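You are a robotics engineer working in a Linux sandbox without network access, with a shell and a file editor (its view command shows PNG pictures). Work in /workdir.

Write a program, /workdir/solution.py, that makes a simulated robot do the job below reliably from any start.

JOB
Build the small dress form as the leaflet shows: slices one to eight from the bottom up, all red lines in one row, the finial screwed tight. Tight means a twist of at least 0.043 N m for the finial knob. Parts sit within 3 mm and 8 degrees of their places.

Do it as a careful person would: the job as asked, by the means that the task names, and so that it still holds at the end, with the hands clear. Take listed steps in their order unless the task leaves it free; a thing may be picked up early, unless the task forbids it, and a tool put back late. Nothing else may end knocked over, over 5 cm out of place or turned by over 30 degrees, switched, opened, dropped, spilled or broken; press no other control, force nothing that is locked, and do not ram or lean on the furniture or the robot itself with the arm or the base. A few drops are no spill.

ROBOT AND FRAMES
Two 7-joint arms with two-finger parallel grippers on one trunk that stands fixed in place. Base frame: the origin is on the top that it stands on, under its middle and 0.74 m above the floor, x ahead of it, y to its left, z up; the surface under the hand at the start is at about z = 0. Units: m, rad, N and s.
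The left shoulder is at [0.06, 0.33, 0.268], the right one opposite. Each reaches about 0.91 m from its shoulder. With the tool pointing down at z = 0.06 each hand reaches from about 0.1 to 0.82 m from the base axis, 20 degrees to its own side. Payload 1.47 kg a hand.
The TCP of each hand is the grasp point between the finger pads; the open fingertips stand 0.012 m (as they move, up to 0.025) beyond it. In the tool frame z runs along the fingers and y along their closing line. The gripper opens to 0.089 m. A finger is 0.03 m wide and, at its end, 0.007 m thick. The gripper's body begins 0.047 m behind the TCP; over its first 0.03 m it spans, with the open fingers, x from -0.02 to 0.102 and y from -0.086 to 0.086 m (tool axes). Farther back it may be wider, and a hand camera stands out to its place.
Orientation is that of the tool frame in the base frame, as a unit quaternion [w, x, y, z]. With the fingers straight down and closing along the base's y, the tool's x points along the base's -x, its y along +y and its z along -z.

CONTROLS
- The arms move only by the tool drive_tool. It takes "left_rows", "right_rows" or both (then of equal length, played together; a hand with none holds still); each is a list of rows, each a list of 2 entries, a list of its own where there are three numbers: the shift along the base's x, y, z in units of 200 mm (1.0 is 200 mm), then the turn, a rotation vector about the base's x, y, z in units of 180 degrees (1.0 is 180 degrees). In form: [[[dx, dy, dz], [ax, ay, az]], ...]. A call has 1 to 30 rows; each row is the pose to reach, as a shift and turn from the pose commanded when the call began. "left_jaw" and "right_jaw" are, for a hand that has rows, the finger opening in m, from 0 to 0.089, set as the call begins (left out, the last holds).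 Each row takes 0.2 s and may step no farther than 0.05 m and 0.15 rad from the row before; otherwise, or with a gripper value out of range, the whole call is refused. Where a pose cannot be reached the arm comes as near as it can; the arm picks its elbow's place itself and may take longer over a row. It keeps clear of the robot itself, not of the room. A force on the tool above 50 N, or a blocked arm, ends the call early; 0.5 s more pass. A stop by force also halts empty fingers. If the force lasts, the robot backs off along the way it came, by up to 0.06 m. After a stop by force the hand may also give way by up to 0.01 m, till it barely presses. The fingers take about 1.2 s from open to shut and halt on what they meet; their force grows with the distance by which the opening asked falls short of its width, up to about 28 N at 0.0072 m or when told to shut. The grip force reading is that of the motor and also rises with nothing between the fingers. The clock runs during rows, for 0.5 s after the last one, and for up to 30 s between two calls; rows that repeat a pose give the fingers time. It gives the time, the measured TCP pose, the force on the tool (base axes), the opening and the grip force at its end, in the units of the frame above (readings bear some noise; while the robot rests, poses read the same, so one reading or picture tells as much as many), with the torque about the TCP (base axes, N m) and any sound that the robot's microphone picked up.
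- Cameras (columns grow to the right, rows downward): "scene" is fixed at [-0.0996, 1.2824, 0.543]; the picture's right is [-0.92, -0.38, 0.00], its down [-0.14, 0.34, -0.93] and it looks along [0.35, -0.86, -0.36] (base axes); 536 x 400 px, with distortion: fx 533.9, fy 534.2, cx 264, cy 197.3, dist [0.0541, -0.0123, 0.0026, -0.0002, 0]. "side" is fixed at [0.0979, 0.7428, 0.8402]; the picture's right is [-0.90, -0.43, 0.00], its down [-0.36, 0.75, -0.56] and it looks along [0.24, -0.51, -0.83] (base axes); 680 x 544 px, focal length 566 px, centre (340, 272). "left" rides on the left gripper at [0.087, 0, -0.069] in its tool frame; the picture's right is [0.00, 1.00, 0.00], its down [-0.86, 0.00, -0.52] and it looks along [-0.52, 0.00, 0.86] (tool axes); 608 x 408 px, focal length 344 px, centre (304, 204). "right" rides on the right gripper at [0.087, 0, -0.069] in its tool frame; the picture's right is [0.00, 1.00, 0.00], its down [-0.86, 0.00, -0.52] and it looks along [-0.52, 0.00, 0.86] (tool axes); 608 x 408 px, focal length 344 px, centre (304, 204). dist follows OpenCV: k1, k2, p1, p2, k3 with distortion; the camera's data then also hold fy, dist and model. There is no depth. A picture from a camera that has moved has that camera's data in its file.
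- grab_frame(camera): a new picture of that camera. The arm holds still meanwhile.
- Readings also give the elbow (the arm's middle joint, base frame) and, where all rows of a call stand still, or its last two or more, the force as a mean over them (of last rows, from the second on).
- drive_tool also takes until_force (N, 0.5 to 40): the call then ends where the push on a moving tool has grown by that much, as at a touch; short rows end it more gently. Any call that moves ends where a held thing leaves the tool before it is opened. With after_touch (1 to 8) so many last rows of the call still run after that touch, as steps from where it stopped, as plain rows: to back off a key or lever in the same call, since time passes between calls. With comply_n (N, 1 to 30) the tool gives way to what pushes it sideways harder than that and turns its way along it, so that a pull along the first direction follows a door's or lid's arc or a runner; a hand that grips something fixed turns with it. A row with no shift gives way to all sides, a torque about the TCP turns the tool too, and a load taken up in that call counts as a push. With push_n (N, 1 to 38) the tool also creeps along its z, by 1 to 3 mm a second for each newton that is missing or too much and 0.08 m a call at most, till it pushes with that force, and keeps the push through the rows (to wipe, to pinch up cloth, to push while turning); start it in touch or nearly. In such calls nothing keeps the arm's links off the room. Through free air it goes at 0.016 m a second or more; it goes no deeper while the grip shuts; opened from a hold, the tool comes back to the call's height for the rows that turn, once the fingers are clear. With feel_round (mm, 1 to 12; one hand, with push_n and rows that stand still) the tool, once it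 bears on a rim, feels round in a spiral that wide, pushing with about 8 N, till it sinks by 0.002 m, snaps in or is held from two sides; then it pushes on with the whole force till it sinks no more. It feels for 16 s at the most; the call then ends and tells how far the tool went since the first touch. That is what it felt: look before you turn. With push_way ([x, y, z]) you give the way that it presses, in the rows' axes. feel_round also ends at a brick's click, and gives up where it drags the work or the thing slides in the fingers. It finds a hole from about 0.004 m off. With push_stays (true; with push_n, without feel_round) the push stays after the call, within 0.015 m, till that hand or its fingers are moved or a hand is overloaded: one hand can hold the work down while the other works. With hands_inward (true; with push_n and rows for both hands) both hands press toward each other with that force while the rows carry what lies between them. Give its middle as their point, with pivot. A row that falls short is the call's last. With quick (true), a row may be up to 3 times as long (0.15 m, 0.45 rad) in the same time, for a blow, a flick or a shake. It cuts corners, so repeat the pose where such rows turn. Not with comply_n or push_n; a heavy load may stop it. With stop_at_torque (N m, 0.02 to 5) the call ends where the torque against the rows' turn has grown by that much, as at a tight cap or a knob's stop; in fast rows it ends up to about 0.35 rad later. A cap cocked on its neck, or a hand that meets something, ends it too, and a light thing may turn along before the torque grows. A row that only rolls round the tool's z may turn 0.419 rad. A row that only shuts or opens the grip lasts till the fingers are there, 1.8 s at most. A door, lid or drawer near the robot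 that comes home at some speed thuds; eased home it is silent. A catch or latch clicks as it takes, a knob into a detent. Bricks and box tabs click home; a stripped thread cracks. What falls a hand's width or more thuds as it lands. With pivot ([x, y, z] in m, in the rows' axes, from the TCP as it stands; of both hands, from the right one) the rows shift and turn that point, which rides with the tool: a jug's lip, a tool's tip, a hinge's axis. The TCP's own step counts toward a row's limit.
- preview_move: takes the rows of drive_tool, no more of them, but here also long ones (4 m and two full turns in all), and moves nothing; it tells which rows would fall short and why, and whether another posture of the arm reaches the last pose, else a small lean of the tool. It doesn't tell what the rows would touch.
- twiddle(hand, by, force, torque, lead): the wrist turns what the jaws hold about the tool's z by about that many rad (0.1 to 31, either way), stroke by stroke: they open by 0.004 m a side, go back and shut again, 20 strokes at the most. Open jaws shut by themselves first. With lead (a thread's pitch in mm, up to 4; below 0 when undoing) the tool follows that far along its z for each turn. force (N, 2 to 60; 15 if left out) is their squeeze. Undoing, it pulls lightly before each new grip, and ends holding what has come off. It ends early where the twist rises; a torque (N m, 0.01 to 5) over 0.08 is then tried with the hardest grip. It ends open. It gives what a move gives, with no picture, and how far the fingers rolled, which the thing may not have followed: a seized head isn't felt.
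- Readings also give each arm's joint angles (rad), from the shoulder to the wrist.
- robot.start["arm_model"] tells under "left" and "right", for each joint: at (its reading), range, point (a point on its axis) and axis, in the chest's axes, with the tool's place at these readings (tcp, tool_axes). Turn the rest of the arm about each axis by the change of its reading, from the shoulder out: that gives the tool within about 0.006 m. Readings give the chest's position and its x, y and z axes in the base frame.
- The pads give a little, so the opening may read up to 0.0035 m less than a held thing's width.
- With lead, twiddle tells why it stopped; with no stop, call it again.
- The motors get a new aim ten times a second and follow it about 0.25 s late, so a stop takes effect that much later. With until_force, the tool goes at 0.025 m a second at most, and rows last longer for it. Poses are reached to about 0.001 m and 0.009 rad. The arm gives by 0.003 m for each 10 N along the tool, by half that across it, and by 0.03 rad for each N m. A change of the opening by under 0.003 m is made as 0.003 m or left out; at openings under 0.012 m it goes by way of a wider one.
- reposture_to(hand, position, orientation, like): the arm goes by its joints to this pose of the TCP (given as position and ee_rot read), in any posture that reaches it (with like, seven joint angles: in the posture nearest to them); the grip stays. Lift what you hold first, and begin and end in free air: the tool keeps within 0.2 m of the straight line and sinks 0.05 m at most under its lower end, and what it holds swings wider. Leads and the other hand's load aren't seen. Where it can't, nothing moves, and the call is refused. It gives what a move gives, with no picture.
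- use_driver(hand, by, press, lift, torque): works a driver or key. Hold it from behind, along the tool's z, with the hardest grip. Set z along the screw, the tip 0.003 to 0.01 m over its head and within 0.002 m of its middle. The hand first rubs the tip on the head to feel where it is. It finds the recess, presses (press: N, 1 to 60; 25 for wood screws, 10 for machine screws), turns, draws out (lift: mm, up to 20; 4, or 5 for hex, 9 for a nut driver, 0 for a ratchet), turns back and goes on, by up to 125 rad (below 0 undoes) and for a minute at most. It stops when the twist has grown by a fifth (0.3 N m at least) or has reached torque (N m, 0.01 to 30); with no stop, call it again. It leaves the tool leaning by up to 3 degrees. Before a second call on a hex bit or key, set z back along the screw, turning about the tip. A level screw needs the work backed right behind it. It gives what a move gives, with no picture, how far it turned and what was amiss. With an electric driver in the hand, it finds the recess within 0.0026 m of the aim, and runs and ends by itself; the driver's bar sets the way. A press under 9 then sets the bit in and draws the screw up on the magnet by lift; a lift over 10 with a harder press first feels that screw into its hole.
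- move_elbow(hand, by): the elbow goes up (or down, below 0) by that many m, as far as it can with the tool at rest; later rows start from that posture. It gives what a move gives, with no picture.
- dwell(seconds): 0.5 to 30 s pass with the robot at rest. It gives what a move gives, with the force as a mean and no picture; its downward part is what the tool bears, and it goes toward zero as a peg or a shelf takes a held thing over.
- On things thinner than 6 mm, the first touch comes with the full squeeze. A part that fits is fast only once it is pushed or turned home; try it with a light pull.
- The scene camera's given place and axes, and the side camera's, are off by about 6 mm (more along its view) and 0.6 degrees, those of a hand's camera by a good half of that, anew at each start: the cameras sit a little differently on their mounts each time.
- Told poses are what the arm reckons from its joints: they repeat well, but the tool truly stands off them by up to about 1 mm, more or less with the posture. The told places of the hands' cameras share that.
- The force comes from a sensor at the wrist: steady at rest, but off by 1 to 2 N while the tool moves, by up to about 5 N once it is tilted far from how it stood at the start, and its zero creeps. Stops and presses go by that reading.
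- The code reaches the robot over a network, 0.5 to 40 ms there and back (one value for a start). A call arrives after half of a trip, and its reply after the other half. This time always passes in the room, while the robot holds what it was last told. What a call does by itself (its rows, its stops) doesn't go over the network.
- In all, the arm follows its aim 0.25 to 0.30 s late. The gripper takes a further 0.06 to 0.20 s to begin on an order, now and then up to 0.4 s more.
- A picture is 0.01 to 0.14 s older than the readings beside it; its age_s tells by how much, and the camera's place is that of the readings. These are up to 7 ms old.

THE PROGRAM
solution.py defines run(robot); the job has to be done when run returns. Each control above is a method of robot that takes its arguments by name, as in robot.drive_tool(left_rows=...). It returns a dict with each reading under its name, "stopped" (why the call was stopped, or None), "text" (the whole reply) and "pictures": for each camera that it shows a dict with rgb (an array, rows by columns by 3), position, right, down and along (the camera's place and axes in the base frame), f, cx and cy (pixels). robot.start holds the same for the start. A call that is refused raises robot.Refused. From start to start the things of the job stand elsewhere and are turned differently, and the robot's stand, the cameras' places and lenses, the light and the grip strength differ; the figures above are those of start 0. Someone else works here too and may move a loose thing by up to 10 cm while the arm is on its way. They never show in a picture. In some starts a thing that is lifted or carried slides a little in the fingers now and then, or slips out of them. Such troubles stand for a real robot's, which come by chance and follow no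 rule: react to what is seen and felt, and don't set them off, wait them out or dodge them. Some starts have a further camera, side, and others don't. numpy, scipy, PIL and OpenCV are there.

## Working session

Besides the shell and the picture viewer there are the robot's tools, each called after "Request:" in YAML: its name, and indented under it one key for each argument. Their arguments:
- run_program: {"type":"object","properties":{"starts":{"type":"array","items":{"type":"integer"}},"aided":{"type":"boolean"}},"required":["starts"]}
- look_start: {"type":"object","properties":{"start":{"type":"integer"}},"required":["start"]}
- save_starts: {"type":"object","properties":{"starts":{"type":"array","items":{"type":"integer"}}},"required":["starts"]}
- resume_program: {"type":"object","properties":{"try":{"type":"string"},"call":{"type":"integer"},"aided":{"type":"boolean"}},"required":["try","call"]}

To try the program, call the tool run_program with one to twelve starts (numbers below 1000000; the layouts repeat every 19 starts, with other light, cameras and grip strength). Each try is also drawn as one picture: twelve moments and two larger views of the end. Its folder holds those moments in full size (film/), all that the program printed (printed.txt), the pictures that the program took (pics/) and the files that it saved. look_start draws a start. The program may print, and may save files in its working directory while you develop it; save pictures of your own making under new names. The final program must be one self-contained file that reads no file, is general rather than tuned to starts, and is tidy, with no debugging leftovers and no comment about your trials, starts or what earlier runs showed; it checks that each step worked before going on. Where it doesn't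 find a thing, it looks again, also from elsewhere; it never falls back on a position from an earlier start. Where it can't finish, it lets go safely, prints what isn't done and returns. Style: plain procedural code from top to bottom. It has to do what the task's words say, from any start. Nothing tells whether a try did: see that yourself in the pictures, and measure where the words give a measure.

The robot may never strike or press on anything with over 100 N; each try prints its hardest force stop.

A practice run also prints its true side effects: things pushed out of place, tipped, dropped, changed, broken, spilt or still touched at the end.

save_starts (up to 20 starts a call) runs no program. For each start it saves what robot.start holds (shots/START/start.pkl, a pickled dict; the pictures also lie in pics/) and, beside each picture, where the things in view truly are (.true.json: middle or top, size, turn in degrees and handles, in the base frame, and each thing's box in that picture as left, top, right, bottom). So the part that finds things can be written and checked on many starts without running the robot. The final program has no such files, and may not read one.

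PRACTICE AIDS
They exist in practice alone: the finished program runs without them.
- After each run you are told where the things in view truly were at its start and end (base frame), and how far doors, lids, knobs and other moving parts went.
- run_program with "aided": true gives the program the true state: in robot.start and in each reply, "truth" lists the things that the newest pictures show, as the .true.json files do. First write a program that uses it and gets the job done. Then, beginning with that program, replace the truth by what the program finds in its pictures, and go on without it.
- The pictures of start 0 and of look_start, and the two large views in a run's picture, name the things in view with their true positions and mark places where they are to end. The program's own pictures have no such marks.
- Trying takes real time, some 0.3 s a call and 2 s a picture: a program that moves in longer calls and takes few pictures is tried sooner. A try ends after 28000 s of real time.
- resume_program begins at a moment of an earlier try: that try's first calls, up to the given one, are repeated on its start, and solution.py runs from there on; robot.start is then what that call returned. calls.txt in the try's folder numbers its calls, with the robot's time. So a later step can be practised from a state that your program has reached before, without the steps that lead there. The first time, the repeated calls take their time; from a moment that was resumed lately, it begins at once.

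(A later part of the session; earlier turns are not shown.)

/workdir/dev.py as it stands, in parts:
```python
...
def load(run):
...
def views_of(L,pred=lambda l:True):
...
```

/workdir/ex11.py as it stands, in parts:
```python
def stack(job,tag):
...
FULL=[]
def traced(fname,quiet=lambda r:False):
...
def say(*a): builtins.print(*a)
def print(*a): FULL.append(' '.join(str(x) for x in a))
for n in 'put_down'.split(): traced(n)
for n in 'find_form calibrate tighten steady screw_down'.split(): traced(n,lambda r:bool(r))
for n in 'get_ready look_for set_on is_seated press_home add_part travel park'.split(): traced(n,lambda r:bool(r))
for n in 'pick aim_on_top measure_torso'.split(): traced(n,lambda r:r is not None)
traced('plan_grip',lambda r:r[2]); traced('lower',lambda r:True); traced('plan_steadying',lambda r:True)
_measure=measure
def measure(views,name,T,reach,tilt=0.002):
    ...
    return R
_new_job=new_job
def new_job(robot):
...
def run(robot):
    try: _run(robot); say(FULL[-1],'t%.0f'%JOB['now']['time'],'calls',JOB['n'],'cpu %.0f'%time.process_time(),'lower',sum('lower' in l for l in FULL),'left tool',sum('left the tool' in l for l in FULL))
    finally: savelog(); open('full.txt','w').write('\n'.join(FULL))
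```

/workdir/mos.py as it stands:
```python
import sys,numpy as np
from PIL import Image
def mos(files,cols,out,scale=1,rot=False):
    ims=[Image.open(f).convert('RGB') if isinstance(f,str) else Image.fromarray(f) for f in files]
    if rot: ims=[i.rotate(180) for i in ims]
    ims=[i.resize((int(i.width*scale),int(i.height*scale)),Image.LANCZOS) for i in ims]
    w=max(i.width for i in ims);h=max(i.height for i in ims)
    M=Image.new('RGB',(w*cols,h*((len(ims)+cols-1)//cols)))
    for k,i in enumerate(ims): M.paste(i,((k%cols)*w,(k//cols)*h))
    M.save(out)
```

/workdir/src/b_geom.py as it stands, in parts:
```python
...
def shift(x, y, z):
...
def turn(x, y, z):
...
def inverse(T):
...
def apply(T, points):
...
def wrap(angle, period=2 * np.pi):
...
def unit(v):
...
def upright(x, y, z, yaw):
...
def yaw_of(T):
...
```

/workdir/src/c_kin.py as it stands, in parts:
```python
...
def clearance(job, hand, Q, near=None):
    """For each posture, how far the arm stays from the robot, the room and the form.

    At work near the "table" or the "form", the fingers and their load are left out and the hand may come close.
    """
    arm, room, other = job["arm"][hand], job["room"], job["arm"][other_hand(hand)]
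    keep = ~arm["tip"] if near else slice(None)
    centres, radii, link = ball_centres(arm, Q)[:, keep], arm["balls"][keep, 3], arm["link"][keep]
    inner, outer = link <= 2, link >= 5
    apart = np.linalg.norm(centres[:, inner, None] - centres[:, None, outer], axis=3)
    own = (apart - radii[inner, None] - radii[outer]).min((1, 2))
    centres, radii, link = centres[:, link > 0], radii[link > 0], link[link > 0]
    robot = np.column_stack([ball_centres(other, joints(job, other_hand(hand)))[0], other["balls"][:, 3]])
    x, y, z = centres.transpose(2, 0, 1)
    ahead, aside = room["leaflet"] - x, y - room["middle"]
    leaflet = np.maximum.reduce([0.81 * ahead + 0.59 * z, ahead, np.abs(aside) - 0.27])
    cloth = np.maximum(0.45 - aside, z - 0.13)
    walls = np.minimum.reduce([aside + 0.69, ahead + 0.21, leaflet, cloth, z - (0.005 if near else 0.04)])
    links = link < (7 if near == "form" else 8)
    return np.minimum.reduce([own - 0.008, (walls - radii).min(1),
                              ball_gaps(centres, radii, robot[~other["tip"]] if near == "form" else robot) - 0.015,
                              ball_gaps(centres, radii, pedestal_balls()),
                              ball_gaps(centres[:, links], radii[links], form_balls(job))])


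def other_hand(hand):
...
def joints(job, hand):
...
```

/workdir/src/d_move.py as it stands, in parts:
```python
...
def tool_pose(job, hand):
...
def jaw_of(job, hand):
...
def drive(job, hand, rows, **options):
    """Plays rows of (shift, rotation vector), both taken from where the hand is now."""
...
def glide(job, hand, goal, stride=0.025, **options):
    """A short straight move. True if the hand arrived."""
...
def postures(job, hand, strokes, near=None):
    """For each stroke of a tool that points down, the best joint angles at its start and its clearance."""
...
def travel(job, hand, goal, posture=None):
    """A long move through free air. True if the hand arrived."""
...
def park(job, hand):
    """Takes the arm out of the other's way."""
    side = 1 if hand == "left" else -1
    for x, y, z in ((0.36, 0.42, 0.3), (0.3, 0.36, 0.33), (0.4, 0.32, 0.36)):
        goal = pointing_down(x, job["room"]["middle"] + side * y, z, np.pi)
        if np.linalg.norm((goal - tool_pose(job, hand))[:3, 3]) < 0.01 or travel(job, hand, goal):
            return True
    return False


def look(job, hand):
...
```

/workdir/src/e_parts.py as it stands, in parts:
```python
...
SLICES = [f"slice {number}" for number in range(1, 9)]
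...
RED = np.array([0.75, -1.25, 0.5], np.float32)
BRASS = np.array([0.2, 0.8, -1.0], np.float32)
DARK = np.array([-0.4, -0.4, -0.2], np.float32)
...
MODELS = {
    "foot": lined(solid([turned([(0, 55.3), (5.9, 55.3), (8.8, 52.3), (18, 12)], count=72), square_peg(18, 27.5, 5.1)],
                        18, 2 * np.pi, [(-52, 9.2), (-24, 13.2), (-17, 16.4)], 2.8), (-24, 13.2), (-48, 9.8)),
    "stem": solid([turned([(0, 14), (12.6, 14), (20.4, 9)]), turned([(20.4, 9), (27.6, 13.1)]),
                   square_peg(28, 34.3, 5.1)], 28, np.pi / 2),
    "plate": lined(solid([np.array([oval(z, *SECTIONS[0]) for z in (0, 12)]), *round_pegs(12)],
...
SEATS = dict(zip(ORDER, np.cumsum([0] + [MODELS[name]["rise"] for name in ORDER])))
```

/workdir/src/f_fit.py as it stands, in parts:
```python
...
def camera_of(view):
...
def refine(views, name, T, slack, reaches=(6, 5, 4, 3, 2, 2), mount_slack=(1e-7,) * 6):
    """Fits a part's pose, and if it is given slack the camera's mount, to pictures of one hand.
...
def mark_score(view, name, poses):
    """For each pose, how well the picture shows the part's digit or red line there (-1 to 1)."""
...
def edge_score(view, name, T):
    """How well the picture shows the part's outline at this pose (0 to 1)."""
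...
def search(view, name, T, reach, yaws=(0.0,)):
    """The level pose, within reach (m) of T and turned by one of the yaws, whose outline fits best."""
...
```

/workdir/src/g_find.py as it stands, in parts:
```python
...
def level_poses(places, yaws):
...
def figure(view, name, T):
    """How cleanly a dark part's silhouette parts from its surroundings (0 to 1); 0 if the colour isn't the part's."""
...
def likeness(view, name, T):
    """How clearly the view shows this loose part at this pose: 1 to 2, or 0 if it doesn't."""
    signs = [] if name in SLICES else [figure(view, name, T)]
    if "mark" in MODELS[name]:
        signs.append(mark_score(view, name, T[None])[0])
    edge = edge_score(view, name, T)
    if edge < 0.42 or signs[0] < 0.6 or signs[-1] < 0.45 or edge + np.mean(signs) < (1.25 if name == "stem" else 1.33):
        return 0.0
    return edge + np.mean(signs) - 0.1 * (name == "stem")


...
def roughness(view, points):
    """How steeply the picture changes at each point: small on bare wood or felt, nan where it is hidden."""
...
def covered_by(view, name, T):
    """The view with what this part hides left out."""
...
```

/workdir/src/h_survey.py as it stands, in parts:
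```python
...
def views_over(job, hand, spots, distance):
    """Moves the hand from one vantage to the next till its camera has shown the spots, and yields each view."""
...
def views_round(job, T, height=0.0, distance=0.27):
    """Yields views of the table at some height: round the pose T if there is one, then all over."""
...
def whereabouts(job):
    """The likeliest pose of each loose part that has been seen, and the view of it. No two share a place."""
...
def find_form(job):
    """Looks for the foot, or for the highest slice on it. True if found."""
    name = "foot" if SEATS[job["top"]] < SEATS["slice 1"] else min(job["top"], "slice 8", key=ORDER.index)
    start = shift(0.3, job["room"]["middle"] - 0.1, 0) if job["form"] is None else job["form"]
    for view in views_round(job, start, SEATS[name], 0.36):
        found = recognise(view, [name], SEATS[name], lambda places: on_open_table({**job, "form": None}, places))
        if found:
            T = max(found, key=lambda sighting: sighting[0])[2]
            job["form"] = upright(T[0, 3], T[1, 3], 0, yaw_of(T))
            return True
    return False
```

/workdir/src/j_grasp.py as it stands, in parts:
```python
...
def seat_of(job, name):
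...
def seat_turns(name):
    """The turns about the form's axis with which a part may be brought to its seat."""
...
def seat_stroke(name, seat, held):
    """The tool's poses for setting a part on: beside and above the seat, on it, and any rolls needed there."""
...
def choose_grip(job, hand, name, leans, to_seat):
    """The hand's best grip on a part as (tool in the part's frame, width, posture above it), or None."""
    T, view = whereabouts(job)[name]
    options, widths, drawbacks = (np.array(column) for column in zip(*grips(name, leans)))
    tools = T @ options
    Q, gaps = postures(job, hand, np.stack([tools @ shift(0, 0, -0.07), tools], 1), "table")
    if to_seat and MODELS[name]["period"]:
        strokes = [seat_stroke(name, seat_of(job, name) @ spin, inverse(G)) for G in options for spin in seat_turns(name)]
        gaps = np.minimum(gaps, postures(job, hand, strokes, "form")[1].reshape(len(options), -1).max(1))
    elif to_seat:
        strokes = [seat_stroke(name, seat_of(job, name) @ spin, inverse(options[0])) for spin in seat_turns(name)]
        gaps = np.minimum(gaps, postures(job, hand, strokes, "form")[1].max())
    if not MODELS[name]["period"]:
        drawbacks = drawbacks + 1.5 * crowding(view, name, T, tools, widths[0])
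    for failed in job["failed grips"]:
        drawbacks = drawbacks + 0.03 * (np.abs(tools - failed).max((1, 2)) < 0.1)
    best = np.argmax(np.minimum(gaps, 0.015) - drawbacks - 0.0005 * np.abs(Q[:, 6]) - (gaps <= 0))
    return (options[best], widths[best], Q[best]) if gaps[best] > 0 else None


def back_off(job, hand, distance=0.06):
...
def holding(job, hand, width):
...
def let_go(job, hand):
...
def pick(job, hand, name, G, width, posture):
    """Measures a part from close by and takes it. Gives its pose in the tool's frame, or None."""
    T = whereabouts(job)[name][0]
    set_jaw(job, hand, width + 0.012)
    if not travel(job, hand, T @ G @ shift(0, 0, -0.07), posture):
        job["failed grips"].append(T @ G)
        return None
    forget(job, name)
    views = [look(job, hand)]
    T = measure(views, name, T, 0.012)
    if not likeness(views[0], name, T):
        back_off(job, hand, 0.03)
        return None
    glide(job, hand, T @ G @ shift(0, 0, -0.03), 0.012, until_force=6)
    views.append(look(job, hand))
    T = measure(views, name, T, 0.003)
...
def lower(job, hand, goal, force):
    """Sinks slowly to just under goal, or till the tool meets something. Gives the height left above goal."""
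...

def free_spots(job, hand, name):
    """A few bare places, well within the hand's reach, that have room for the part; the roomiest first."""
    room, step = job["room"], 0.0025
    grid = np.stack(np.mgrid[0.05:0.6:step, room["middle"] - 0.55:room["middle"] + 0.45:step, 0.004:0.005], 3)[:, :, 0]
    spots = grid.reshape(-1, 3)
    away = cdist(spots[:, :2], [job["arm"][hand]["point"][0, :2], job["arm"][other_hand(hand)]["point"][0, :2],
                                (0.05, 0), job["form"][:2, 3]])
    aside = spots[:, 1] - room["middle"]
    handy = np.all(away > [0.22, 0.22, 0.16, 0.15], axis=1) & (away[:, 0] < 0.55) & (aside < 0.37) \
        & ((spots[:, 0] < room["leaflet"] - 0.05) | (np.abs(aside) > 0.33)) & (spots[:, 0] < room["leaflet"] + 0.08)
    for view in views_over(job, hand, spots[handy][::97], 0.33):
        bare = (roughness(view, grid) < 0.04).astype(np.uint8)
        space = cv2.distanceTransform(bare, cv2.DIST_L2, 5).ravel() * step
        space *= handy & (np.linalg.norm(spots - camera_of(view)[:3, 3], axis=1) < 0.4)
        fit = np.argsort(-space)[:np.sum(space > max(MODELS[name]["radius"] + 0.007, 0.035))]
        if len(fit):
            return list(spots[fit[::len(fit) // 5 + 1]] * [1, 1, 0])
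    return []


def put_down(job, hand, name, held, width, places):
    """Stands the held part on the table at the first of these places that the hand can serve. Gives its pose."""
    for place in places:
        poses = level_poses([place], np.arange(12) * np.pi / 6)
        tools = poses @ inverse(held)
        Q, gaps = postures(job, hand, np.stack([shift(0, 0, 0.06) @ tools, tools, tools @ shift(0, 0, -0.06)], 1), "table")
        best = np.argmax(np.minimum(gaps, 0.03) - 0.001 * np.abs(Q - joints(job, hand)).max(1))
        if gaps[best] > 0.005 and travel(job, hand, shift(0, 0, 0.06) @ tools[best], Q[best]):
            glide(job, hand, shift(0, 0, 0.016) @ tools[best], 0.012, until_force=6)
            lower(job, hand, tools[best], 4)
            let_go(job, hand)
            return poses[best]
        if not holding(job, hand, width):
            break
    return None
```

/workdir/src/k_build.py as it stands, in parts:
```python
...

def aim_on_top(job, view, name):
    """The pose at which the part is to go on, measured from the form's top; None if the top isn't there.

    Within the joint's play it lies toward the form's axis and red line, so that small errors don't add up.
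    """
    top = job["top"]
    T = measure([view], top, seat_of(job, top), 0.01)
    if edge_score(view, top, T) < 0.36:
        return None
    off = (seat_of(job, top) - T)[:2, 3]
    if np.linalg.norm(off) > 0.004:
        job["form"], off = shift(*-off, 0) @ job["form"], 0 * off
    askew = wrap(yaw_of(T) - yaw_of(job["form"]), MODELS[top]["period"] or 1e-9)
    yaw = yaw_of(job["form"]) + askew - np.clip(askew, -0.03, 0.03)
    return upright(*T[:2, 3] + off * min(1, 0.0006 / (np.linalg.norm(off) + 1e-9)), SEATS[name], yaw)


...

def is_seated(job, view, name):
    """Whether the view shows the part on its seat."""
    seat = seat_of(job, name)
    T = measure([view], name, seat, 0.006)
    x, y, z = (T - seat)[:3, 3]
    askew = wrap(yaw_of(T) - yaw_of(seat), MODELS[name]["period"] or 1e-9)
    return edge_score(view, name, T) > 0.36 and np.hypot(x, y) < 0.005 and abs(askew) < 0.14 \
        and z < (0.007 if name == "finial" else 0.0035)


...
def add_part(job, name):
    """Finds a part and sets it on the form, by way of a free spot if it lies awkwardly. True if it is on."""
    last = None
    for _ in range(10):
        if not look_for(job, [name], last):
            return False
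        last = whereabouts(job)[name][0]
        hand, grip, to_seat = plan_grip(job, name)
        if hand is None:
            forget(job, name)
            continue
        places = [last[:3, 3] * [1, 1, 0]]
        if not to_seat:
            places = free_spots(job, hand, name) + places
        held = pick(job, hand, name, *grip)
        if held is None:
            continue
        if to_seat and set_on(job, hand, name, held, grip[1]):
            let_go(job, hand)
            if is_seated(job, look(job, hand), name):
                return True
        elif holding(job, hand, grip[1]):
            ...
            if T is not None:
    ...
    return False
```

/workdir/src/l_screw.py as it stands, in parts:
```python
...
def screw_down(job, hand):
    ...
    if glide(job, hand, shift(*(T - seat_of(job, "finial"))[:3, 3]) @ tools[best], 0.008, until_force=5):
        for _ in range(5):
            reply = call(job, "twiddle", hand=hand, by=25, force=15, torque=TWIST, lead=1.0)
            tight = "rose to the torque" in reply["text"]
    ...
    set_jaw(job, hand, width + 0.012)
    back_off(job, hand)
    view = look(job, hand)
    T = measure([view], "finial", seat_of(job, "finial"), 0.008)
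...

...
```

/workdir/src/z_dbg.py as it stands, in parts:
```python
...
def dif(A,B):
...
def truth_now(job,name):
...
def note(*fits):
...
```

Request:
run_program:
  starts: [25,8]
  aided: true

```text
start 25: the program ran to its end; ended at 7 s after 8 calls; force stops 0; side effects: none; picture: runs/020_start25/film.png
truly, at the start (base frame, m): dress form foot middle [0.227, 0.156, 0.015], turned 47.0 degrees; turned stem middle [0.221, -0.003, 0.024], turned -90.0 degrees; oval plate middle [0.222, 0.323, 0.016], turned -90.0 degrees; thigh slice middle [0.309, -0.003, 0.019], turned -86.0 degrees; hip slice middle [0.395, 0.447, 0.019], turned -97.0 degrees; high hip slice middle [0.392, -0.142, 0.019], turned 31.0 degrees; waist slice middle [0.306, 0.311, 0.019], turned 124.0 degrees; midriff slice middle [0.287, -0.147, 0.019], turned 63.0 degrees; bust slice middle [0.095, 0.442, 0.013], turned 151.0 degrees; chest slice middle [0.392, -0.021, 0.019], turned -76.0 degrees; shoulder slice middle [0.306, 0.447, 0.019], turned -82.0 degrees; neck block middle [0.415, 0.353, 0.018], turned 163.0 degrees; finial knob middle [0.416, -0.219, 0.011], turned 180.0 degrees; stem tray middle [0.307, -0.065, 0.005], turned -90.0 degrees; dress form leaflet middle [0.571, 0.134, 0.133], turned -87.0 degrees; slice tray middle [0.307, 0.385, 0.005], turned -90.0 degrees
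truly, at the end (base frame, m): dress form foot middle [0.227, 0.156, 0.015], turned 47.0 degrees; turned stem middle [0.221, -0.003, 0.024], turned -90.0 degrees; oval plate middle [0.222, 0.323, 0.016], turned -90.0 degrees; thigh slice middle [0.309, -0.003, 0.019], turned -86.0 degrees; hip slice middle [0.395, 0.447, 0.019], turned -97.0 degrees; high hip slice middle [0.392, -0.142, 0.019], turned 31.0 degrees; waist slice middle [0.306, 0.311, 0.019], turned 124.0 degrees; midriff slice middle [0.287, -0.147, 0.019], turned 63.0 degrees; bust slice middle [0.095, 0.442, 0.013], turned 151.0 degrees; chest slice middle [0.392, -0.021, 0.019], turned -76.0 degrees; shoulder slice middle [0.306, 0.447, 0.019], turned -82.0 degrees; neck block middle [0.415, 0.353, 0.018], turned 163.0 degrees; finial knob middle [0.416, -0.219, 0.011], turned 180.0 degrees; dress form leaflet middle [0.571, 0.134, 0.133], turned -87.0 degrees; slice tray middle [0.307, 0.385, 0.005], turned -90.0 degrees; stem tray middle [0.307, -0.065, 0.005], turned -90.0 degrees
right 0.07897057547470569 True
right 0.10032856033334533 True
right 0.0798650120350353 True
right 0.06795937167681654 True

start 8: the program ran to its end; ended at 0 s after 5 calls; force stops 0; side effects: none; picture: runs/020_start8/film.png
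truly, at the start (base frame, m): dress form foot middle [0.364, -0.036, 0.015], turned -110.0 degrees; turned stem middle [0.16, -0.137, 0.018], turned -117.0 degrees; oval plate middle [0.271, 0.122, 0.016], turned -88.0 degrees; thigh slice middle [0.359, -0.203, 0.019], turned -86.0 degrees; hip slice middle [0.439, 0.253, 0.019], turned -95.0 degrees; high hip slice middle [0.444, -0.327, 0.019], turned -81.0 degrees; waist slice middle [0.356, 0.126, 0.019], turned -91.0 degrees; midriff slice middle [0.354, -0.327, 0.019], turned -84.0 degrees; bust slice middle [0.26, 0.247, 0.019], turned -97.0 degrees; chest slice middle [0.457, -0.182, 0.019], turned 95.0 degrees; shoulder slice middle [0.35, 0.25, 0.019], turned -80.0 degrees; neck block middle [0.466, 0.156, 0.018], turned 28.0 degrees; finial knob middle [0.462, -0.41, 0.011], turned 10.0 degrees; stem tray middle [0.357, -0.265, 0.005], turned -90.0 degrees; slice tray middle [0.354, 0.188, 0.005], turned -88.0 degrees; dress form leaflet middle [0.63, -0.044, 0.133], turned -89.0 degrees
truly, at the end (base frame, m): dress form foot middle [0.364, -0.036, 0.015], turned -110.0 degrees; turned stem middle [0.16, -0.137, 0.018], turned -117.0 degrees; oval plate middle [0.271, 0.122, 0.016], turned -88.0 degrees; thigh slice middle [0.359, -0.203, 0.019], turned -86.0 degrees; hip slice middle [0.439, 0.253, 0.019], turned -95.0 degrees; high hip slice middle [0.444, -0.327, 0.019], turned -81.0 degrees; waist slice middle [0.356, 0.126, 0.019], turned -91.0 degrees; midriff slice middle [0.354, -0.327, 0.019], turned -84.0 degrees; bust slice middle [0.26, 0.247, 0.019], turned -97.0 degrees; chest slice middle [0.457, -0.182, 0.019], turned 95.0 degrees; shoulder slice middle [0.35, 0.25, 0.019],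 turned -80.0 degrees; neck block middle [0.466, 0.156, 0.018], turned 28.0 degrees; finial knob middle [0.462, -0.41, 0.011], turned 10.0 degrees; stem tray middle [0.357, -0.265, 0.005], turned -90.0 degrees; slice tray middle [0.354, 0.188, 0.005], turned -88.0 degrees; dress form leaflet middle [0.63, -0.044, 0.133], turned -89.0 degrees
right -0.014348410502682749 None
right -0.05200027202158894 None
right -0.02364625682216347 None
   ! refused reposture_to it found no way there; nothing moved
right 0.01926042407818654 False
```

```bash
cd /workdir && python3 - <<'EOF'
from dev import *
ims=[]
for r in ('020_start25',):
    for l in load(r):
        p=l['pic']; ims.append(p['rgb'][::-1,::-1]); print(r,l['n'],np.round(p['position'],3),np.round(p['along'],2),np.round(p['down'],2))
mos(ims,2,'v/a.png')
EOF
```

```text
020_start25 2 [ 0.282 -0.05   0.221] [ 0.9  -0.    0.43] [-0.43  0.    0.9 ]
020_start25 4 [ 0.344 -0.049  0.275] [ 0.63 -0.    0.78] [-0.78 -0.    0.63]
020_start25 6 [ 0.383 -0.048  0.309] [0.31 0.09 0.95] [-0.91 -0.28  0.32]
020_start25 8 [ 0.423 -0.15   0.31 ] [0.32 0.   0.95] [-0.95 -0.    0.32]
```

View /workdir/v/a.png

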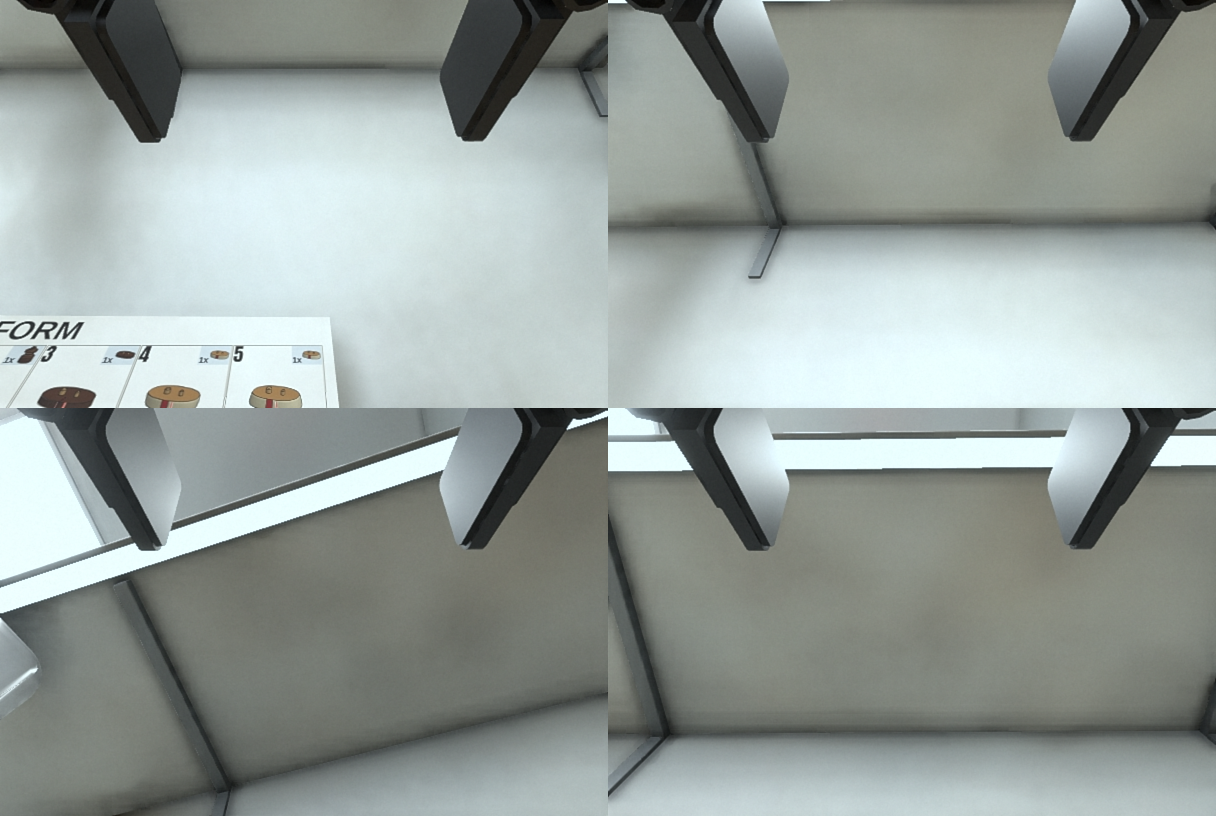

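```bash
cd /workdir && python3 - <<'EOF'
from dev import *
np.set_printoptions(suppress=True,precision=3)
L=load('020_start25'); P=[l['pic'] for l in L]
def ray(p,u,v):
    u,v=607-u,407-v; return np.array(p['position']),unit(np.array(p['right'])*(u-p['cx'])/p['f']+np.array(p['down'])*(v-p['cy'])/p['f']+np.array(p['along']))
def tri(rs,xz=False):
    A=np.zeros((3,3));b=np.zeros(3)
    for o,d in rs:
        if xz: d=unit(d*[1,0,1]); o=o*[1,0,1]
        M=np.eye(3)-np.outer(d,d); A+=M;b+=M@o
    return np.linalg.solve(A,b)
print('corner',tri([ray(P[0],182,70),ray(P[1],780-608,225),ray(P[2],228,790-408),ray(P[3],667-608,736-408)]))
print('strip back',tri([ray(P[1],815-608,2),ray(P[2],304,516-408),ray(P[3],304,469-408)],True))
print('strip front',tri([ray(P[2],304,486-408),ray(P[3],304,437-408)],True))
print('shelf front',tri([ray(P[2],304,480-408),ray(P[3],304,431-408)],True))
print('bracket tip',tri([ray(P[1],755-608,277),ray(P[0],173,117)]))
EOF
grep -h -o "dress form leaflet[^;]*" runs/*/printed.txt 2>/dev/null | head -2; python3 - <<'EOF'
import pickle
T=pickle.load(open('/workdir/truth0.pkl','rb'))
for s in range(19):
    t=T[s]; t=t if isinstance(t,dict) else {x['name']:x for x in t}
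    print(s,t['dress form leaflet']['centre'][:2],t['dress form foot']['centre'][:2],end=' | ')
EOF
```

```text
corner [0.705 0.151 0.664]
strip back [0.402 0.    0.656]
strip front [0.377 0.    0.64 ]
shelf front [0.372 0.    0.641]
bracket tip [0.641 0.119 0.516]
dress form leaflet', 'centre': [0.616, -0.065, 0.133], 'size': [0.42, 0.193, 0.265], 'yaw': -89.0, 'tilt': 0, 'foot_top_z': [0.0, 0.265]}, {'name': 'slice tray', 'centre': [0.357, 0.135, 0.005], 'size': [0.256, 0.264, 0.01], 'yaw': -90.0, 'tilt': 0, 'foot_top_z': [0.0, 0.01]}]
dress form leaflet', 'centre': [0.63, -0.044, 0.133], 'size': [0.42, 0.193, 0.265], 'yaw': -89.0, 'tilt': 0, 'foot_top_z': [0.0, 0.265]}, {'name': 'slice tray', 'centre': [0.353, 0.188, 0.005], 'size': [0.256, 0.264, 0.01], 'yaw': -88.0, 'tilt': 0, 'foot_top_z': [0.0, 0.01]}]
0 [0.581, 0.117] [0.338, 0.162] | 1 [0.616, -0.065] [0.283, -0.095] | 2 [0.622, 0.242] [0.378, 0.207] | 3 [0.578, 0.165] [0.245, 0.164] | 4 [0.619, 0.255] [0.278, 0.213] | 5 [0.62, 0.007] [0.292, 0.007] | 6 [0.571, 0.134] [0.227, 0.156] | 7 [0.52, 0.003] [0.214, 0.01] | 8 [0.63, -0.044] [0.364, -0.036] | 9 [0.521, 0.21] [0.276, 0.216] | 10 [0.618, 0.026] [0.388, 0.009] | 11 [0.618, 0.129] [0.33, 0.102] | 12 [0.616, 0.084] [0.351, 0.104] | 13 [0.626, 0.009] [0.351, 0.014] | 14 [0.529, -0.001] [0.254, 0.015] | 15 [0.625, 0.07] [0.345, 0.114] | 16 [0.617, 0.224] [0.316, 0.217] | 17 [0.566, 0.169] [0.333, 0.169] | 18 [0.632, 0.036] [0.363, -0.001] | 
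```

```bash
cd /workdir && grep -n "" runs/017_start28/full.txt | sed -n '/stem is on/,$p' | cut -c1-220 | grep -v "park" | head -40; grep -n "" runs/017_start24/full.txt | grep -B8 "pick left neck block -> None" | cut -c1-200
```

```text
139:stem is on
140:#95 t125 look_for  -> True
142:   ! 96 t128 reposture_to stops so far: 1
143:#96 t128 travel left -> True
148:#96 t128 plan_grip plate -> (left,([-0.001 0.002 0.042 y-90 t26],0.0316,.),False)
149:   ! 97 t130 reposture_to stops so far: 1
150:#97 t130 travel left -> True
151:   ! 99 t133 reposture_to stops so far: 1
152:#99 t133 travel left -> True
153:   ! 101 t136 reposture_to stops so far: 1
154:#101 t136 travel left -> True
155:   ! 103 t137 drive_tool stops so far: 1
156:   ! 104 t140 reposture_to stops so far: 1
157:#104 t140 travel left -> True
158:   measure plate [-0.3  1.   0.5 -0.   0.  -0.4] edge 0.72 truth [ 0.2  0.5 -0.  -0.  -0.  -0.5]
159:   ! 106 t141 drive_tool stops so far: 1
160:#106 t141 pick left plate -> None
162:   ! 107 t142 reposture_to stops so far: 1
163:#107 t142 travel left -> True
164:#108 t142 look_for  -> True
166:   ! 109 t145 reposture_to stops so far: 1
167:#109 t145 travel left -> True
172:#109 t145 plan_grip plate -> (left,([-0.001 0.002 0.042 y-90 t26],0.0316,.),False)
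173:   ! 110 t147 reposture_to stops so far: 1
174:#110 t147 travel left -> True
175:   ! 112 t150 reposture_to stops so far: 1
176:#112 t150 travel left -> True
177:   ! 114 t153 reposture_to stops so far: 1
178:#114 t153 travel left -> True
179:   ! 116 t154 drive_tool stops so far: 1
180:   ! 117 t156 reposture_to stops so far: 1
181:#117 t156 travel left -> True
182:   measure plate [-0.1  0.1  0.3 -0.   0.  -0.2] edge 0.71 truth [ 0.2  0.5 -0.2 -0.   0.  -0.4]
183:   ! 119 t157 drive_tool stops so far: 1
184:#119 t157 pick left plate -> None
186:   ! 120 t159 reposture_to stops so far: 1
187:#120 t159 travel left -> True
188:#121 t159 look_for  -> True
190:   ! 122 t162 reposture_to stops so far: 1
191:#122 t162 travel left -> True
257:#263 t370 is_seated slice 8 -> True
258:#263 t370 add_part slice 8 -> True
259:slice 8 is on
260:#263 t370 look_for  -> True
261:#263 t370 park right -> True
262:#263 t370 plan_grip neck block -> (left,([-0.000 -0.000 0.030 y90 t0],0.0256,.),True)
263:#266 t375 travel left -> True
264:   measure neck block [-0.2 -2.2  2.1 -0.   0.   0. ] edge 0.65 truth [ 0.4 -0.5  0.9 -0.  -0.  95. ]
265:#268 t376 pick left neck block -> None
```

```bash
cd /workdir && grep -n "stop" runs/017_start28/full.txt | head -5 | cut -c1-400; grep -n -B4 -A2 "stops so far: 1" runs/017_start28/full.txt | head -12 | cut -c1-300; python3 - <<'EOF'
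from dev import *
ims=[]
for run,n,name in (('017_start28',105,'plate'),('017_start24',267,'neck block')):
    v=[v for v in views_of(load(run)) if v['l']['n']==n][0]; T=v['l']['fits'][0][1]
    print(name,figure(v,name,T),mark_score(v,name,T[None]),edge_score(v,name,T),likeness(v,name,T))
    ims+= [v['rgb'].astype(np.uint8)[::-1,::-1]]
mos(ims,2,'v/a.png')
EOF
```

```text
4:   ! 6 t11 reposture_to the right forearm leant on something, up to 24 N|stops so far: 1|stopped (right hand): the arm was blocked (forearm on something outside); the commanded pose is now the measured one
6:   ! 7 t13 reposture_to stops so far: 1
8:   ! 9 t14 reposture_to stops so far: 1
11:   ! 10 t16 reposture_to stops so far: 1
14:   ! 12 t18 reposture_to stops so far: 1
1-#3 t7 travel left -> True
2-#3 t7 park left -> True
3-#4 t8 travel right -> True
4:   ! 6 t11 reposture_to the right forearm leant on something, up to 24 N|stops so far: 1|stopped (right hand): the arm was blocked (forearm on something outside); the commanded pose is now the measured one
5-#6 t11 travel right -> False
6:   ! 7 t13 reposture_to stops so far: 1
7-#7 t13 travel right -> True
8:   ! 9 t14 reposture_to stops so far: 1
9-#9 t14 travel right -> True
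10-#9 t14 park right -> True
11:   ! 10 t16 reposture_to stops so far: 1
12-#10 t16 travel left -> True
plate 0.0 [0.96878583] 0.71730965 0.0
neck block 0.9903846153846154 [0.19725137] 0.6546926 0.0
```

View /workdir/v/a.png

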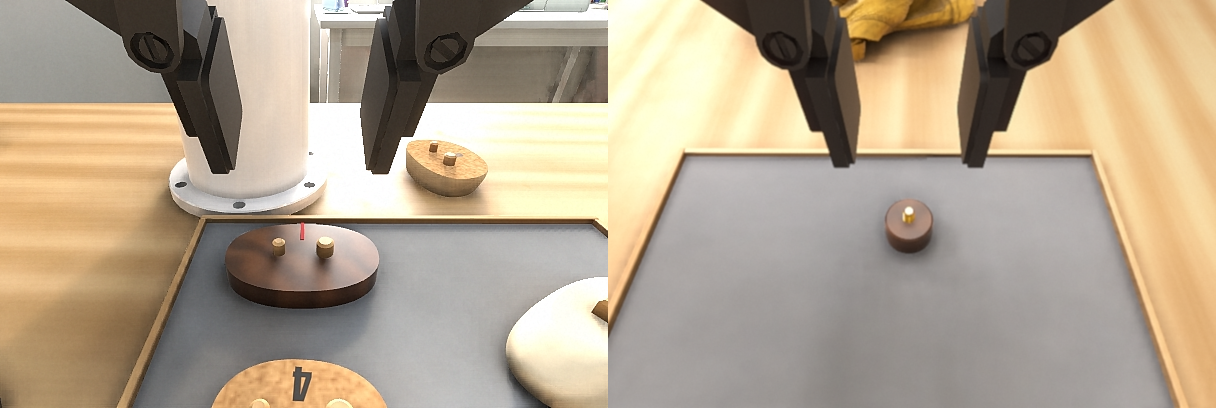

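```bash
cd /workdir && grep -c "left the tool" runs/015*/full.txt runs/017*/full.txt runs/014*/printed.txt; grep -h -B6 -A3 "left the tool" runs/015_start19/full.txt runs/017*/full.txt | cut -c1-230 | head -60; cat t6.py
```

```text
runs/015_start19/full.txt:2
runs/015_start8/full.txt:0
runs/017_start22/full.txt:0
runs/017_start24/full.txt:0
runs/017_start25/full.txt:0
runs/017_start26/full.txt:0
runs/017_start28/full.txt:0
runs/017_start33/full.txt:0
runs/014_start19/printed.txt:0
runs/014_start20/printed.txt:0
runs/014_start21/printed.txt:0
runs/014_start22/printed.txt:0
runs/014_start24/printed.txt:0
runs/014_start25/printed.txt:0
#266 t357 travel left -> True
#266 t357 park left -> True
#266 t357 plan_grip slice 5 -> (right,([-0.001 -0.000 0.044 y90 t0],0.0316,.),True)
#268 t359 travel right -> True
   measure slice 5 [-0.3  0.1  0.  -0.   0.   0.1] edge 0.67 truth [-0.1 -0.5 -0.8 -0.   0.   0. ]
   measure slice 5 [ 0.1 -0.1  0.3 -0.   0.  -0.1] edge 0.56 truth [ 0.  -0.6 -0.4 -0.   0.  -0. ]
   ! 274 t366 drive_tool stopped in row 5 (right hand): the held thing left the tool; the commanded pose is now the measured one
#274 t366 pick right slice 5 -> None
#274 t366 park left -> True
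#275 t368 travel right -> True
--
#344 t468 park right -> True
#344 t468 plan_grip slice 8 -> (left,([0.000 0.000 0.044 y-90 t0],0.0080,.),True)
#347 t473 travel left -> True
   measure slice 8 [-0.6  1.5  2.9 -0.   0.   0.4] edge 0.73 truth [ 0.4  0.9 -0.1 -0.   0.   0.4]
   measure slice 8 [ 0.1  0.1  0.1 -0.   0.  -0.1] edge 0.72 truth [ 0.5  1.   0.  -0.   0.   0.3]
#353 t480 pick left slice 8 -> [0.000 0.000 0.044 y-90 t0]
   ! 354 t482 reposture_to stopped (left hand): the held thing left the tool; the commanded pose is now the measured one
#354 t482 travel left -> False
#354 t482 set_on left slice 8 -> False
#355 t483 park right -> True
from t3 import *
cv2.setNumThreads(1)
for run in sys.argv[1:]:
    s=int(run.split('start')[1]); S=start_of(s); V=survey_views(run); t0=time.time()
    TR={t['name']:t for t in TRUTH[s%19]} if isinstance(TRUTH[s%19],list) else TRUTH[s%19]
    truth={}
    for v in V: truth.update(v['truth'])
    job={'arm':{h:build_arm(S,h) for h in HANDS},'form':None,'top':'foot','room':{'leaflet':0.5,'middle':0.15}}
    out=[]
    for v in V:
        if v['tag']=='find': out.append([(round(float(sc),2),tuple(dif(v['truth']['foot'],T)[[0,1,5]].round().astype(int).tolist())) for sc,n,T in recognise(v,['foot'],0,lambda p:on_open_table(job,p))])
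    job['form']=truth['foot']; job['room']={'leaflet':TR['dress form leaflet']['centre'][0]-0.105,'middle':TR['dress form foot']['centre'][1]}
    sg=[x for v in V if v['tag']=='survey' for x in recognise(v,ORDER[1:],0.003,lambda p:on_open_table(job,p))]
    print(run,'%.1fs/view'%((time.time()-t0)/len(V)),out)
    line=[];bad=[]
    for n in ORDER[1:]:
        g=[];
        for sc,m,T in sg:
            if m!=n: continue
            d=dif(truth[n],T)
            if np.hypot(*d[:2])<(9 if s!=25 else 25) and (MODELS[n]['period']<2 or abs(d[5])<10): g.append(sc)
            else: bad.append('%s %.2f@%s'%(n,sc,[k for k,t in truth.items() if np.linalg.norm((t-T)[:2,3])<0.03] or T[:2,3].round(2)))
        line.append('%s:%d/%.2f'%(n[:2]+n[-1],len(g),max(g,default=0)))
    print('  ',' '.join(line)); print('   bad',len(bad),sorted(bad,key=lambda b:-float(b.split('@')[0][-4:]))[:5])
```

```bash
cd /workdir && cp -r src old/src_017 && python3 - <<'EOF'
import re
def sub(f,a,b,n=1):
    s=open('src/'+f).read(); assert s.count(a)>=1,(f,a); open('src/'+f,'w').write(s.replace(a,b) if n==0 else s.replace(a,b,n))
sub('c_kin.py','''    walls = np.minimum.reduce([aside + 0.69, ahead + 0.21, leaflet, cloth, z - (0.005 if near else 0.04)])''',
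'''    shelf = np.maximum(ahead - 0.11, 0.635 - z)
    walls = np.minimum.reduce([aside + 0.69, ahead + 0.21, leaflet, cloth, shelf, z - (0.005 if near else 0.04)])''')
sub('d_move.py','((0.36, 0.42, 0.3), (0.3, 0.36, 0.33), (0.4, 0.32, 0.36))','((0.36, 0.42, 0.28), (0.3, 0.36, 0.3), (0.4, 0.32, 0.3))')
sub('e_parts.py','BRASS = np.array([0.2, 0.8, -1.0], np.float32)','BRASS = np.array([0.3, 0.8, -0.6], np.float32)')
sub('g_find.py','''    signs = [] if name in SLICES else [figure(view, name, T)]
    if "mark" in MODELS[name]:
        signs.append(mark_score(view, name, T[None])[0])
''','''    signs = [mark_score(view, name, T[None])[0]] if "mark" in MODELS[name] else []
    if name not in SLICES and not (name == "plate" and signs[0] > 0.88):
        signs.insert(0, figure(view, name, T))
''')
sub('h_survey.py','views_round(job, start, SEATS[name], 0.36)','views_round(job, start, SEATS[name], 0.36 - 0.6 * SEATS[name])')
sub('l_screw.py','for _ in range(5):\n            reply','for _ in range(12):\n            reply')
# pick
sub('j_grasp.py','''    if not travel(job, hand, T @ G @ shift(0, 0, -0.07), posture):
        job["failed grips"].append(T @ G)
        return None
''','''    job["tried grips"].append((name, T @ G))
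    if not travel(job, hand, T @ G @ shift(0, 0, -0.07), posture):
        return None
''')
sub('j_grasp.py','''    job["failed grips"].append(T @ G)
    back_off(job, hand)
''','''    back_off(job, hand)
''')
sub('j_grasp.py','''    for failed in job["failed grips"]:
        drawbacks = drawbacks + 0.03 * (np.abs(tools - failed).max((1, 2)) < 0.1)
''','''    for part, tried in job["tried grips"]:
        drawbacks = drawbacks + 0.02 * (part == name) * (np.abs(tools - tried).max((1, 2)) < 0.1)
''')
sub('i_setup.py','"failed grips"','"tried grips"')
s=open('src/j_grasp.py').read(); i=s.index('def free_spots')
s=s[:i]+'''def free_spots(job, hand, name):
    """A few bare places, well within the hand's reach, that have room for the part; the roomiest first."""
    room, step = job["room"], 0.0025
    grid = np.stack(np.mgrid[0.05:0.6:step, room["middle"] - 0.55:room["middle"] + 0.45:step, 0.004:0.005], 3)[:, :, 0]
    spots = grid.reshape(-1, 3)
    away = cdist(spots[:, :2], [job["arm"][hand]["point"][0, :2], job["arm"][other_hand(hand)]["point"][0, :2],
                                (0.05, 0), job["form"][:2, 3], whereabouts(job)[name][0][:2, 3]])
    aside = spots[:, 1] - room["middle"]
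    handy = np.all(away[:, :4] > [0.22, 0.22, 0.16, 0.15], axis=1) & (away[:, 0] < 0.55) & (aside < 0.37) \\
        & ((spots[:, 0] < room["leaflet"] - 0.05) | (np.abs(aside) > 0.33)) & (spots[:, 0] < room["leaflet"] + 0.08)
    for wanted in (handy & (away[:, 4] < 0.28), handy):
        for view in views_over(job, hand, spots[wanted][::97], 0.33):
            bare = (roughness(view, grid) < 0.04).astype(np.uint8)
            space = cv2.distanceTransform(bare, cv2.DIST_L2, 5).ravel() * step
            space *= wanted & (np.linalg.norm(spots - camera_of(view)[:3, 3], axis=1) < 0.4)
            fit = np.argsort(-space)[:np.sum(space > max(MODELS[name]["radius"] + 0.007, 0.035))]
            if len(fit):
                return [shift(x, y, 0) for x, y, _ in spots[fit[::len(fit) // 5 + 1]]]
    return []


def put_down(job, hand, name, held, width, places):
    """Stands the held part on the table at the first of these poses that the hand can serve, turned as suits it."""
    for place in places:
        poses = place @ level_poses(np.zeros((1, 3)), np.arange(12) * np.pi / 6)
        tools = poses @ inverse(held)
        Q, gaps = postures(job, hand, np.stack([shift(0, 0, 0.06) @ tools, tools, tools @ shift(0, 0, -0.06)], 1), "table")
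        best = np.argmax(np.minimum(gaps, 0.03) - 0.001 * np.abs(Q - joints(job, hand)).max(1))
        if gaps[best] > (0.005 if place is not places[-1] else -0.003) \\
                and travel(job, hand, shift(0, 0, 0.06) @ tools[best], Q[best]):
            glide(job, hand, shift(0, 0, 0.016) @ tools[best], 0.012, until_force=6)
            lower(job, hand, tools[best], 4)
            let_go(job, hand)
            return poses[best]
        if not holding(job, hand, width):
            break
    return None
'''
open('src/j_grasp.py','w').write(s)
s=open('src/k_build.py').read(); i=s.index('def aim_on_top'); j=s.index('def is_seated')
s=s[:i]+'''def pose_in_hand(view, name, held):
    """The held part's pose in the tool's frame as this view shows it, or None if it isn't there."""
    keyed = MODELS[name]["period"] > 0
    T = search(view, name, view["tool"] @ held, 0.005, np.radians([0, -4, 4, -8, 8, -12, 12]) if keyed else [0])
    T, _ = refine([view], name, T, [0.003, 0.003, 0.002, 0.03, 0.03, 0.1 if keyed else 1e-5])
    return inverse(view["tool"]) @ T if edge_score(view, name, T) > 0.4 else None


def aim_on_top(job, view, name):
    """The pose at which the part is to go on, measured from the form's top; None if the top isn't there."""
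    top = job["top"]
    T = measure([view], top, seat_of(job, top), 0.01)
    if edge_score(view, top, T) < 0.36:
        return None
    off = (T - seat_of(job, top))[:2, 3]
    if np.linalg.norm(off) > 0.004:
        job["form"] = shift(*off, 0) @ job["form"]
    askew = wrap(yaw_of(T) - yaw_of(job["form"]), MODELS[top]["period"] or 1e-9)
    return upright(*T[:2, 3], SEATS[name], yaw_of(job["form"]) + askew)


def press_home(job, hand, name, seat, held, feel):
    """Lowers the held part onto the pegs, and if it may, feels round for them. True if it went home."""
    goal = seat @ inverse(held)
    if name == "finial":
        return lower(job, hand, goal, 5) < 0.0063
    if name == "neck block":    # nothing shows how its square socket is turned, so it is tried in small steps
        for roll in np.arange(0.0, 1.6, 0.075):
            goal = seat @ turn(0, 0, -roll) @ inverse(held)
            if roll:
                glide(job, hand, shift(0, 0, 0.003) @ tool_pose(job, hand))
                glide(job, hand, shift(0, 0, 0.0105) @ goal, 0.001)
            if lower(job, hand, goal, 5) < 0.002 or jaw_of(job, hand) < 0.004:
                return True
        return False
    if lower(job, hand, goal, 7) > 0.0025 and feel and jaw_of(job, hand) > 0.004:
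        drive(job, hand, [(np.zeros(3), np.zeros(3))] * 3, push_n=8, feel_round=3)
    return (tool_pose(job, hand) - goal)[2, 3] < 0.0025


def square_up(job, hand, name, held):
    """Brings the seated part, within the joints' play, to the form's axis and red line, so that errors don't add up."""
    if MODELS[name]["period"]:
        held = pose_in_hand(look(job, hand), name, held)
    if held is not None:
        T = tool_pose(job, hand) @ (held if MODELS[name]["period"] else held)
        off = (job["form"] - T)[:2, 3]
        off = unit(off) * np.clip(np.linalg.norm(off) - 0.0008, 0, 0.002)
        askew = np.clip(wrap(yaw_of(T) - yaw_of(job["form"]), MODELS[name]["period"] or 1e-9), -0.2, 0.2)
        if np.linalg.norm(off) > 0.0003 or abs(askew) > 0.02:
            glide(job, hand, shift(*off, 0) @ T @ turn(0, 0, -askew) @ inverse(held), 0.0005)


def set_on(job, hand, name, held, width):
    """Brings the held part to the form and seats it. True if it went home; the hand then still holds it."""
    for attempt in range(4):
        spins = seat_turns(name)
        strokes = [seat_stroke(name, seat_of(job, name) @ spin, held) for spin in spins]
        Q, gaps = postures(job, hand, strokes, "form")
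        best = np.argmax(np.minimum(gaps, 0.02) - 0.001 * np.abs(Q - joints(job, hand)).max(1))
        if gaps[best] < -0.003 or not travel(job, hand, strokes[best][0], Q[best]) or not holding(job, hand, width):
            return False
        view = look(job, hand)
        held = pose_in_hand(view, name, held)
        if held is None:
            return False
        seat = aim_on_top(job, covered_by(view, name, view["tool"] @ held), name)
        if seat is None:
            back_off(job, hand, 0.04)
            if not find_form(job):
                return False
            park(job, other_hand(hand))
            continue
        seat = seat @ spins[best]
        for height, stride in ((0.024, 0.015), (0.013, 0.006)):
            if holding(job, hand, width):
                glide(job, hand, shift(0, 0, height) @ seat @ inverse(held), stride)
        again = pose_in_hand(look(job, hand), name, held)
        if again is not None and np.abs(apply(again - held, MODELS[name]["vertices"])[:, :2]).max() > 0.0012:
            held = again
            glide(job, hand, shift(0, 0, 0.013) @ seat @ inverse(held), 0.003)
        if holding(job, hand, width) and press_home(job, hand, name, seat, held, attempt > 0):
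            if holding(job, hand, width) and name != "finial":
                square_up(job, hand, name, held)
            return holding(job, hand, width)
        back_off(job, hand, 0.04)
        if not holding(job, hand, width):
            return False
    return False


'''+s[j:]
s=s.replace("        T = tool_pose(job, hand) @ (held if MODELS[name][\"period\"] else held)\n","        T = tool_pose(job, hand) @ held\n")
s=s.replace("places = [last[:3, 3] * [1, 1, 0]]","places = [upright(*last[:2, 3], 0, yaw_of(last))]")
open('src/k_build.py','w').write(s)
s=open('ex11.py').read()
s=s.replace("for n in 'put_down'.split(): traced(n)","traced('put_down',lambda r:r is not None); traced('square_up',lambda r:True)")
s=s.replace("'get_ready look_for set_on is_seated press_home add_part travel park'.split(): traced(n,lambda r:bool(r))","'get_ready look_for set_on is_seated press_home add_part'.split(): traced(n,lambda r:bool(r))\nfor n in 'travel park'.split(): traced(n,lambda r:True)")
s=s.replace("traced('plan_grip',lambda r:r[2])","traced('plan_grip',lambda r:r[0] is not None)")
s=s.replace("_new_job=new_job","""_pih=pose_in_hand
def pose_in_hand(view,name,held):
    R=_pih(view,name,held); tr=truth_now(JOB,name)
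    if R is None: say('#%d in hand none'%JOB['n'],name)
    else:
        note((name,view['tool']@R)); print('   in hand',name,dif(held,R),'edge %.2f'%edge_score(view,name,view['tool']@R),'truth',dif(tr,view['tool']@R) if tr is not None else '')
    return R
_new_job=new_job""")
s=s.replace("'left tool',sum('left the tool' in l for l in FULL))","'left tool',sum('left the tool' in l for l in FULL),'travel fails',sum('travel' in l and 'False' in l for l in FULL),'leant',sum('leant' in l for l in FULL),'staged',sum('put_down' in l for l in FULL))")
open('ex11.py','w').write(s)
EOF
python3 mk.py ex11.py; python3 t6.py 014_start19 014_start20 014_start21 014_start22 014_start24 014_start25 2>&1 | cut -c1-250
```

```text
Traceback (most recent call last):
  File "/workdir/t6.py", line 11, in <module>
    if v['tag']=='find': out.append([(round(float(sc),2),tuple(dif(v['truth']['foot'],T)[[0,1,5]].round().astype(int).tolist())) for sc,n,T in recognise(v,['foot'],0,lambda p:on_open_table(job,p))])
                                                                                                                                     ^^^^^^
ValueError: too many values to unpack (expected 3)
```

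```bash
cd /workdir && sed -i 's/for sc,n,T in recognise/for sc,n,T,_ in recognise/; s/for sc,m,T in sg:/for sc,m,T,_ in sg:/' t6.py && nproc && for r in 014_start19 014_start20 014_start21 014_start22 014_start24 014_start25; do python3 t6.py $r 2>&1 | cut -c1-250 & done; wait
```

```text
2
014_start22 1.3s/view [[(1.57, (8, 1, -5))], [(1.46, (6, -9, -2))]]
   stm:5/1.41 ple:5/1.70 sl1:3/1.62 sl2:7/1.66 sl3:3/1.62 sl4:5/1.66 sl5:6/1.70 sl6:3/1.52 sl7:9/1.69 sl8:5/1.67 nek:2/1.55 fil:6/1.64
   bad 0 []
014_start24 1.3s/view [[(1.76, (0, 0, 0))], [(1.7, (1, 0, 0))]]
   stm:6/1.37 ple:3/1.62 sl1:5/1.63 sl2:5/1.70 sl3:5/1.65 sl4:3/1.65 sl5:4/1.68 sl6:4/1.69 sl7:4/1.67 sl8:3/1.66 nek:5/1.67 fil:5/1.59
   bad 2 ["stem 1.23@['neck block']", "stem 1.23@['neck block']"]
014_start19 1.3s/view [[], [(1.66, (3, -1, 0))]]
   stm:9/1.51 ple:2/1.63 sl1:6/1.63 sl2:4/1.68 sl3:6/1.63 sl4:5/1.66 sl5:4/1.62 sl6:6/1.68 sl7:8/1.66 sl8:3/1.56 nek:6/1.65 fil:7/1.56
   bad 2 ["stem 1.24@['neck block']", "stem 1.21@['neck block']"]
014_start25 1.3s/view [[(1.68, (3, 4, 0))], [(1.64, (4, 0, 0))]]
   stm:4/1.50 ple:5/1.65 sl1:6/1.71 sl2:5/1.64 sl3:2/1.61 sl4:8/1.63 sl5:6/1.68 sl6:2/1.52 sl7:6/1.69 sl8:2/1.63 nek:4/1.58 fil:3/1.54
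   bad 1 ["stem 1.26@['stem']"]
014_start20 1.3s/view [[(1.71, (0, 4, -2))], [(1.77, (6, 3, -1))]]
   stm:6/1.47 ple:7/1.69 sl1:8/1.67 sl2:9/1.64 sl3:5/1.69 sl4:6/1.66 sl5:7/1.68 sl6:4/1.56 sl7:7/1.69 sl8:7/1.69 nek:5/1.68 fil:6/1.66
   bad 1 ["stem 1.28@['neck block']"]
014_start21 1.3s/view [[], [(1.7, (-2, 0, 2))]]
   stm:7/1.53 ple:6/1.71 sl1:8/1.71 sl2:6/1.65 sl3:9/1.66 sl4:6/1.65 sl5:7/1.66 sl6:5/1.59 sl7:6/1.68 sl8:6/1.68 nek:6/1.66 fil:8/1.57
   bad 1 ["stem 1.19@['neck block']"]
```

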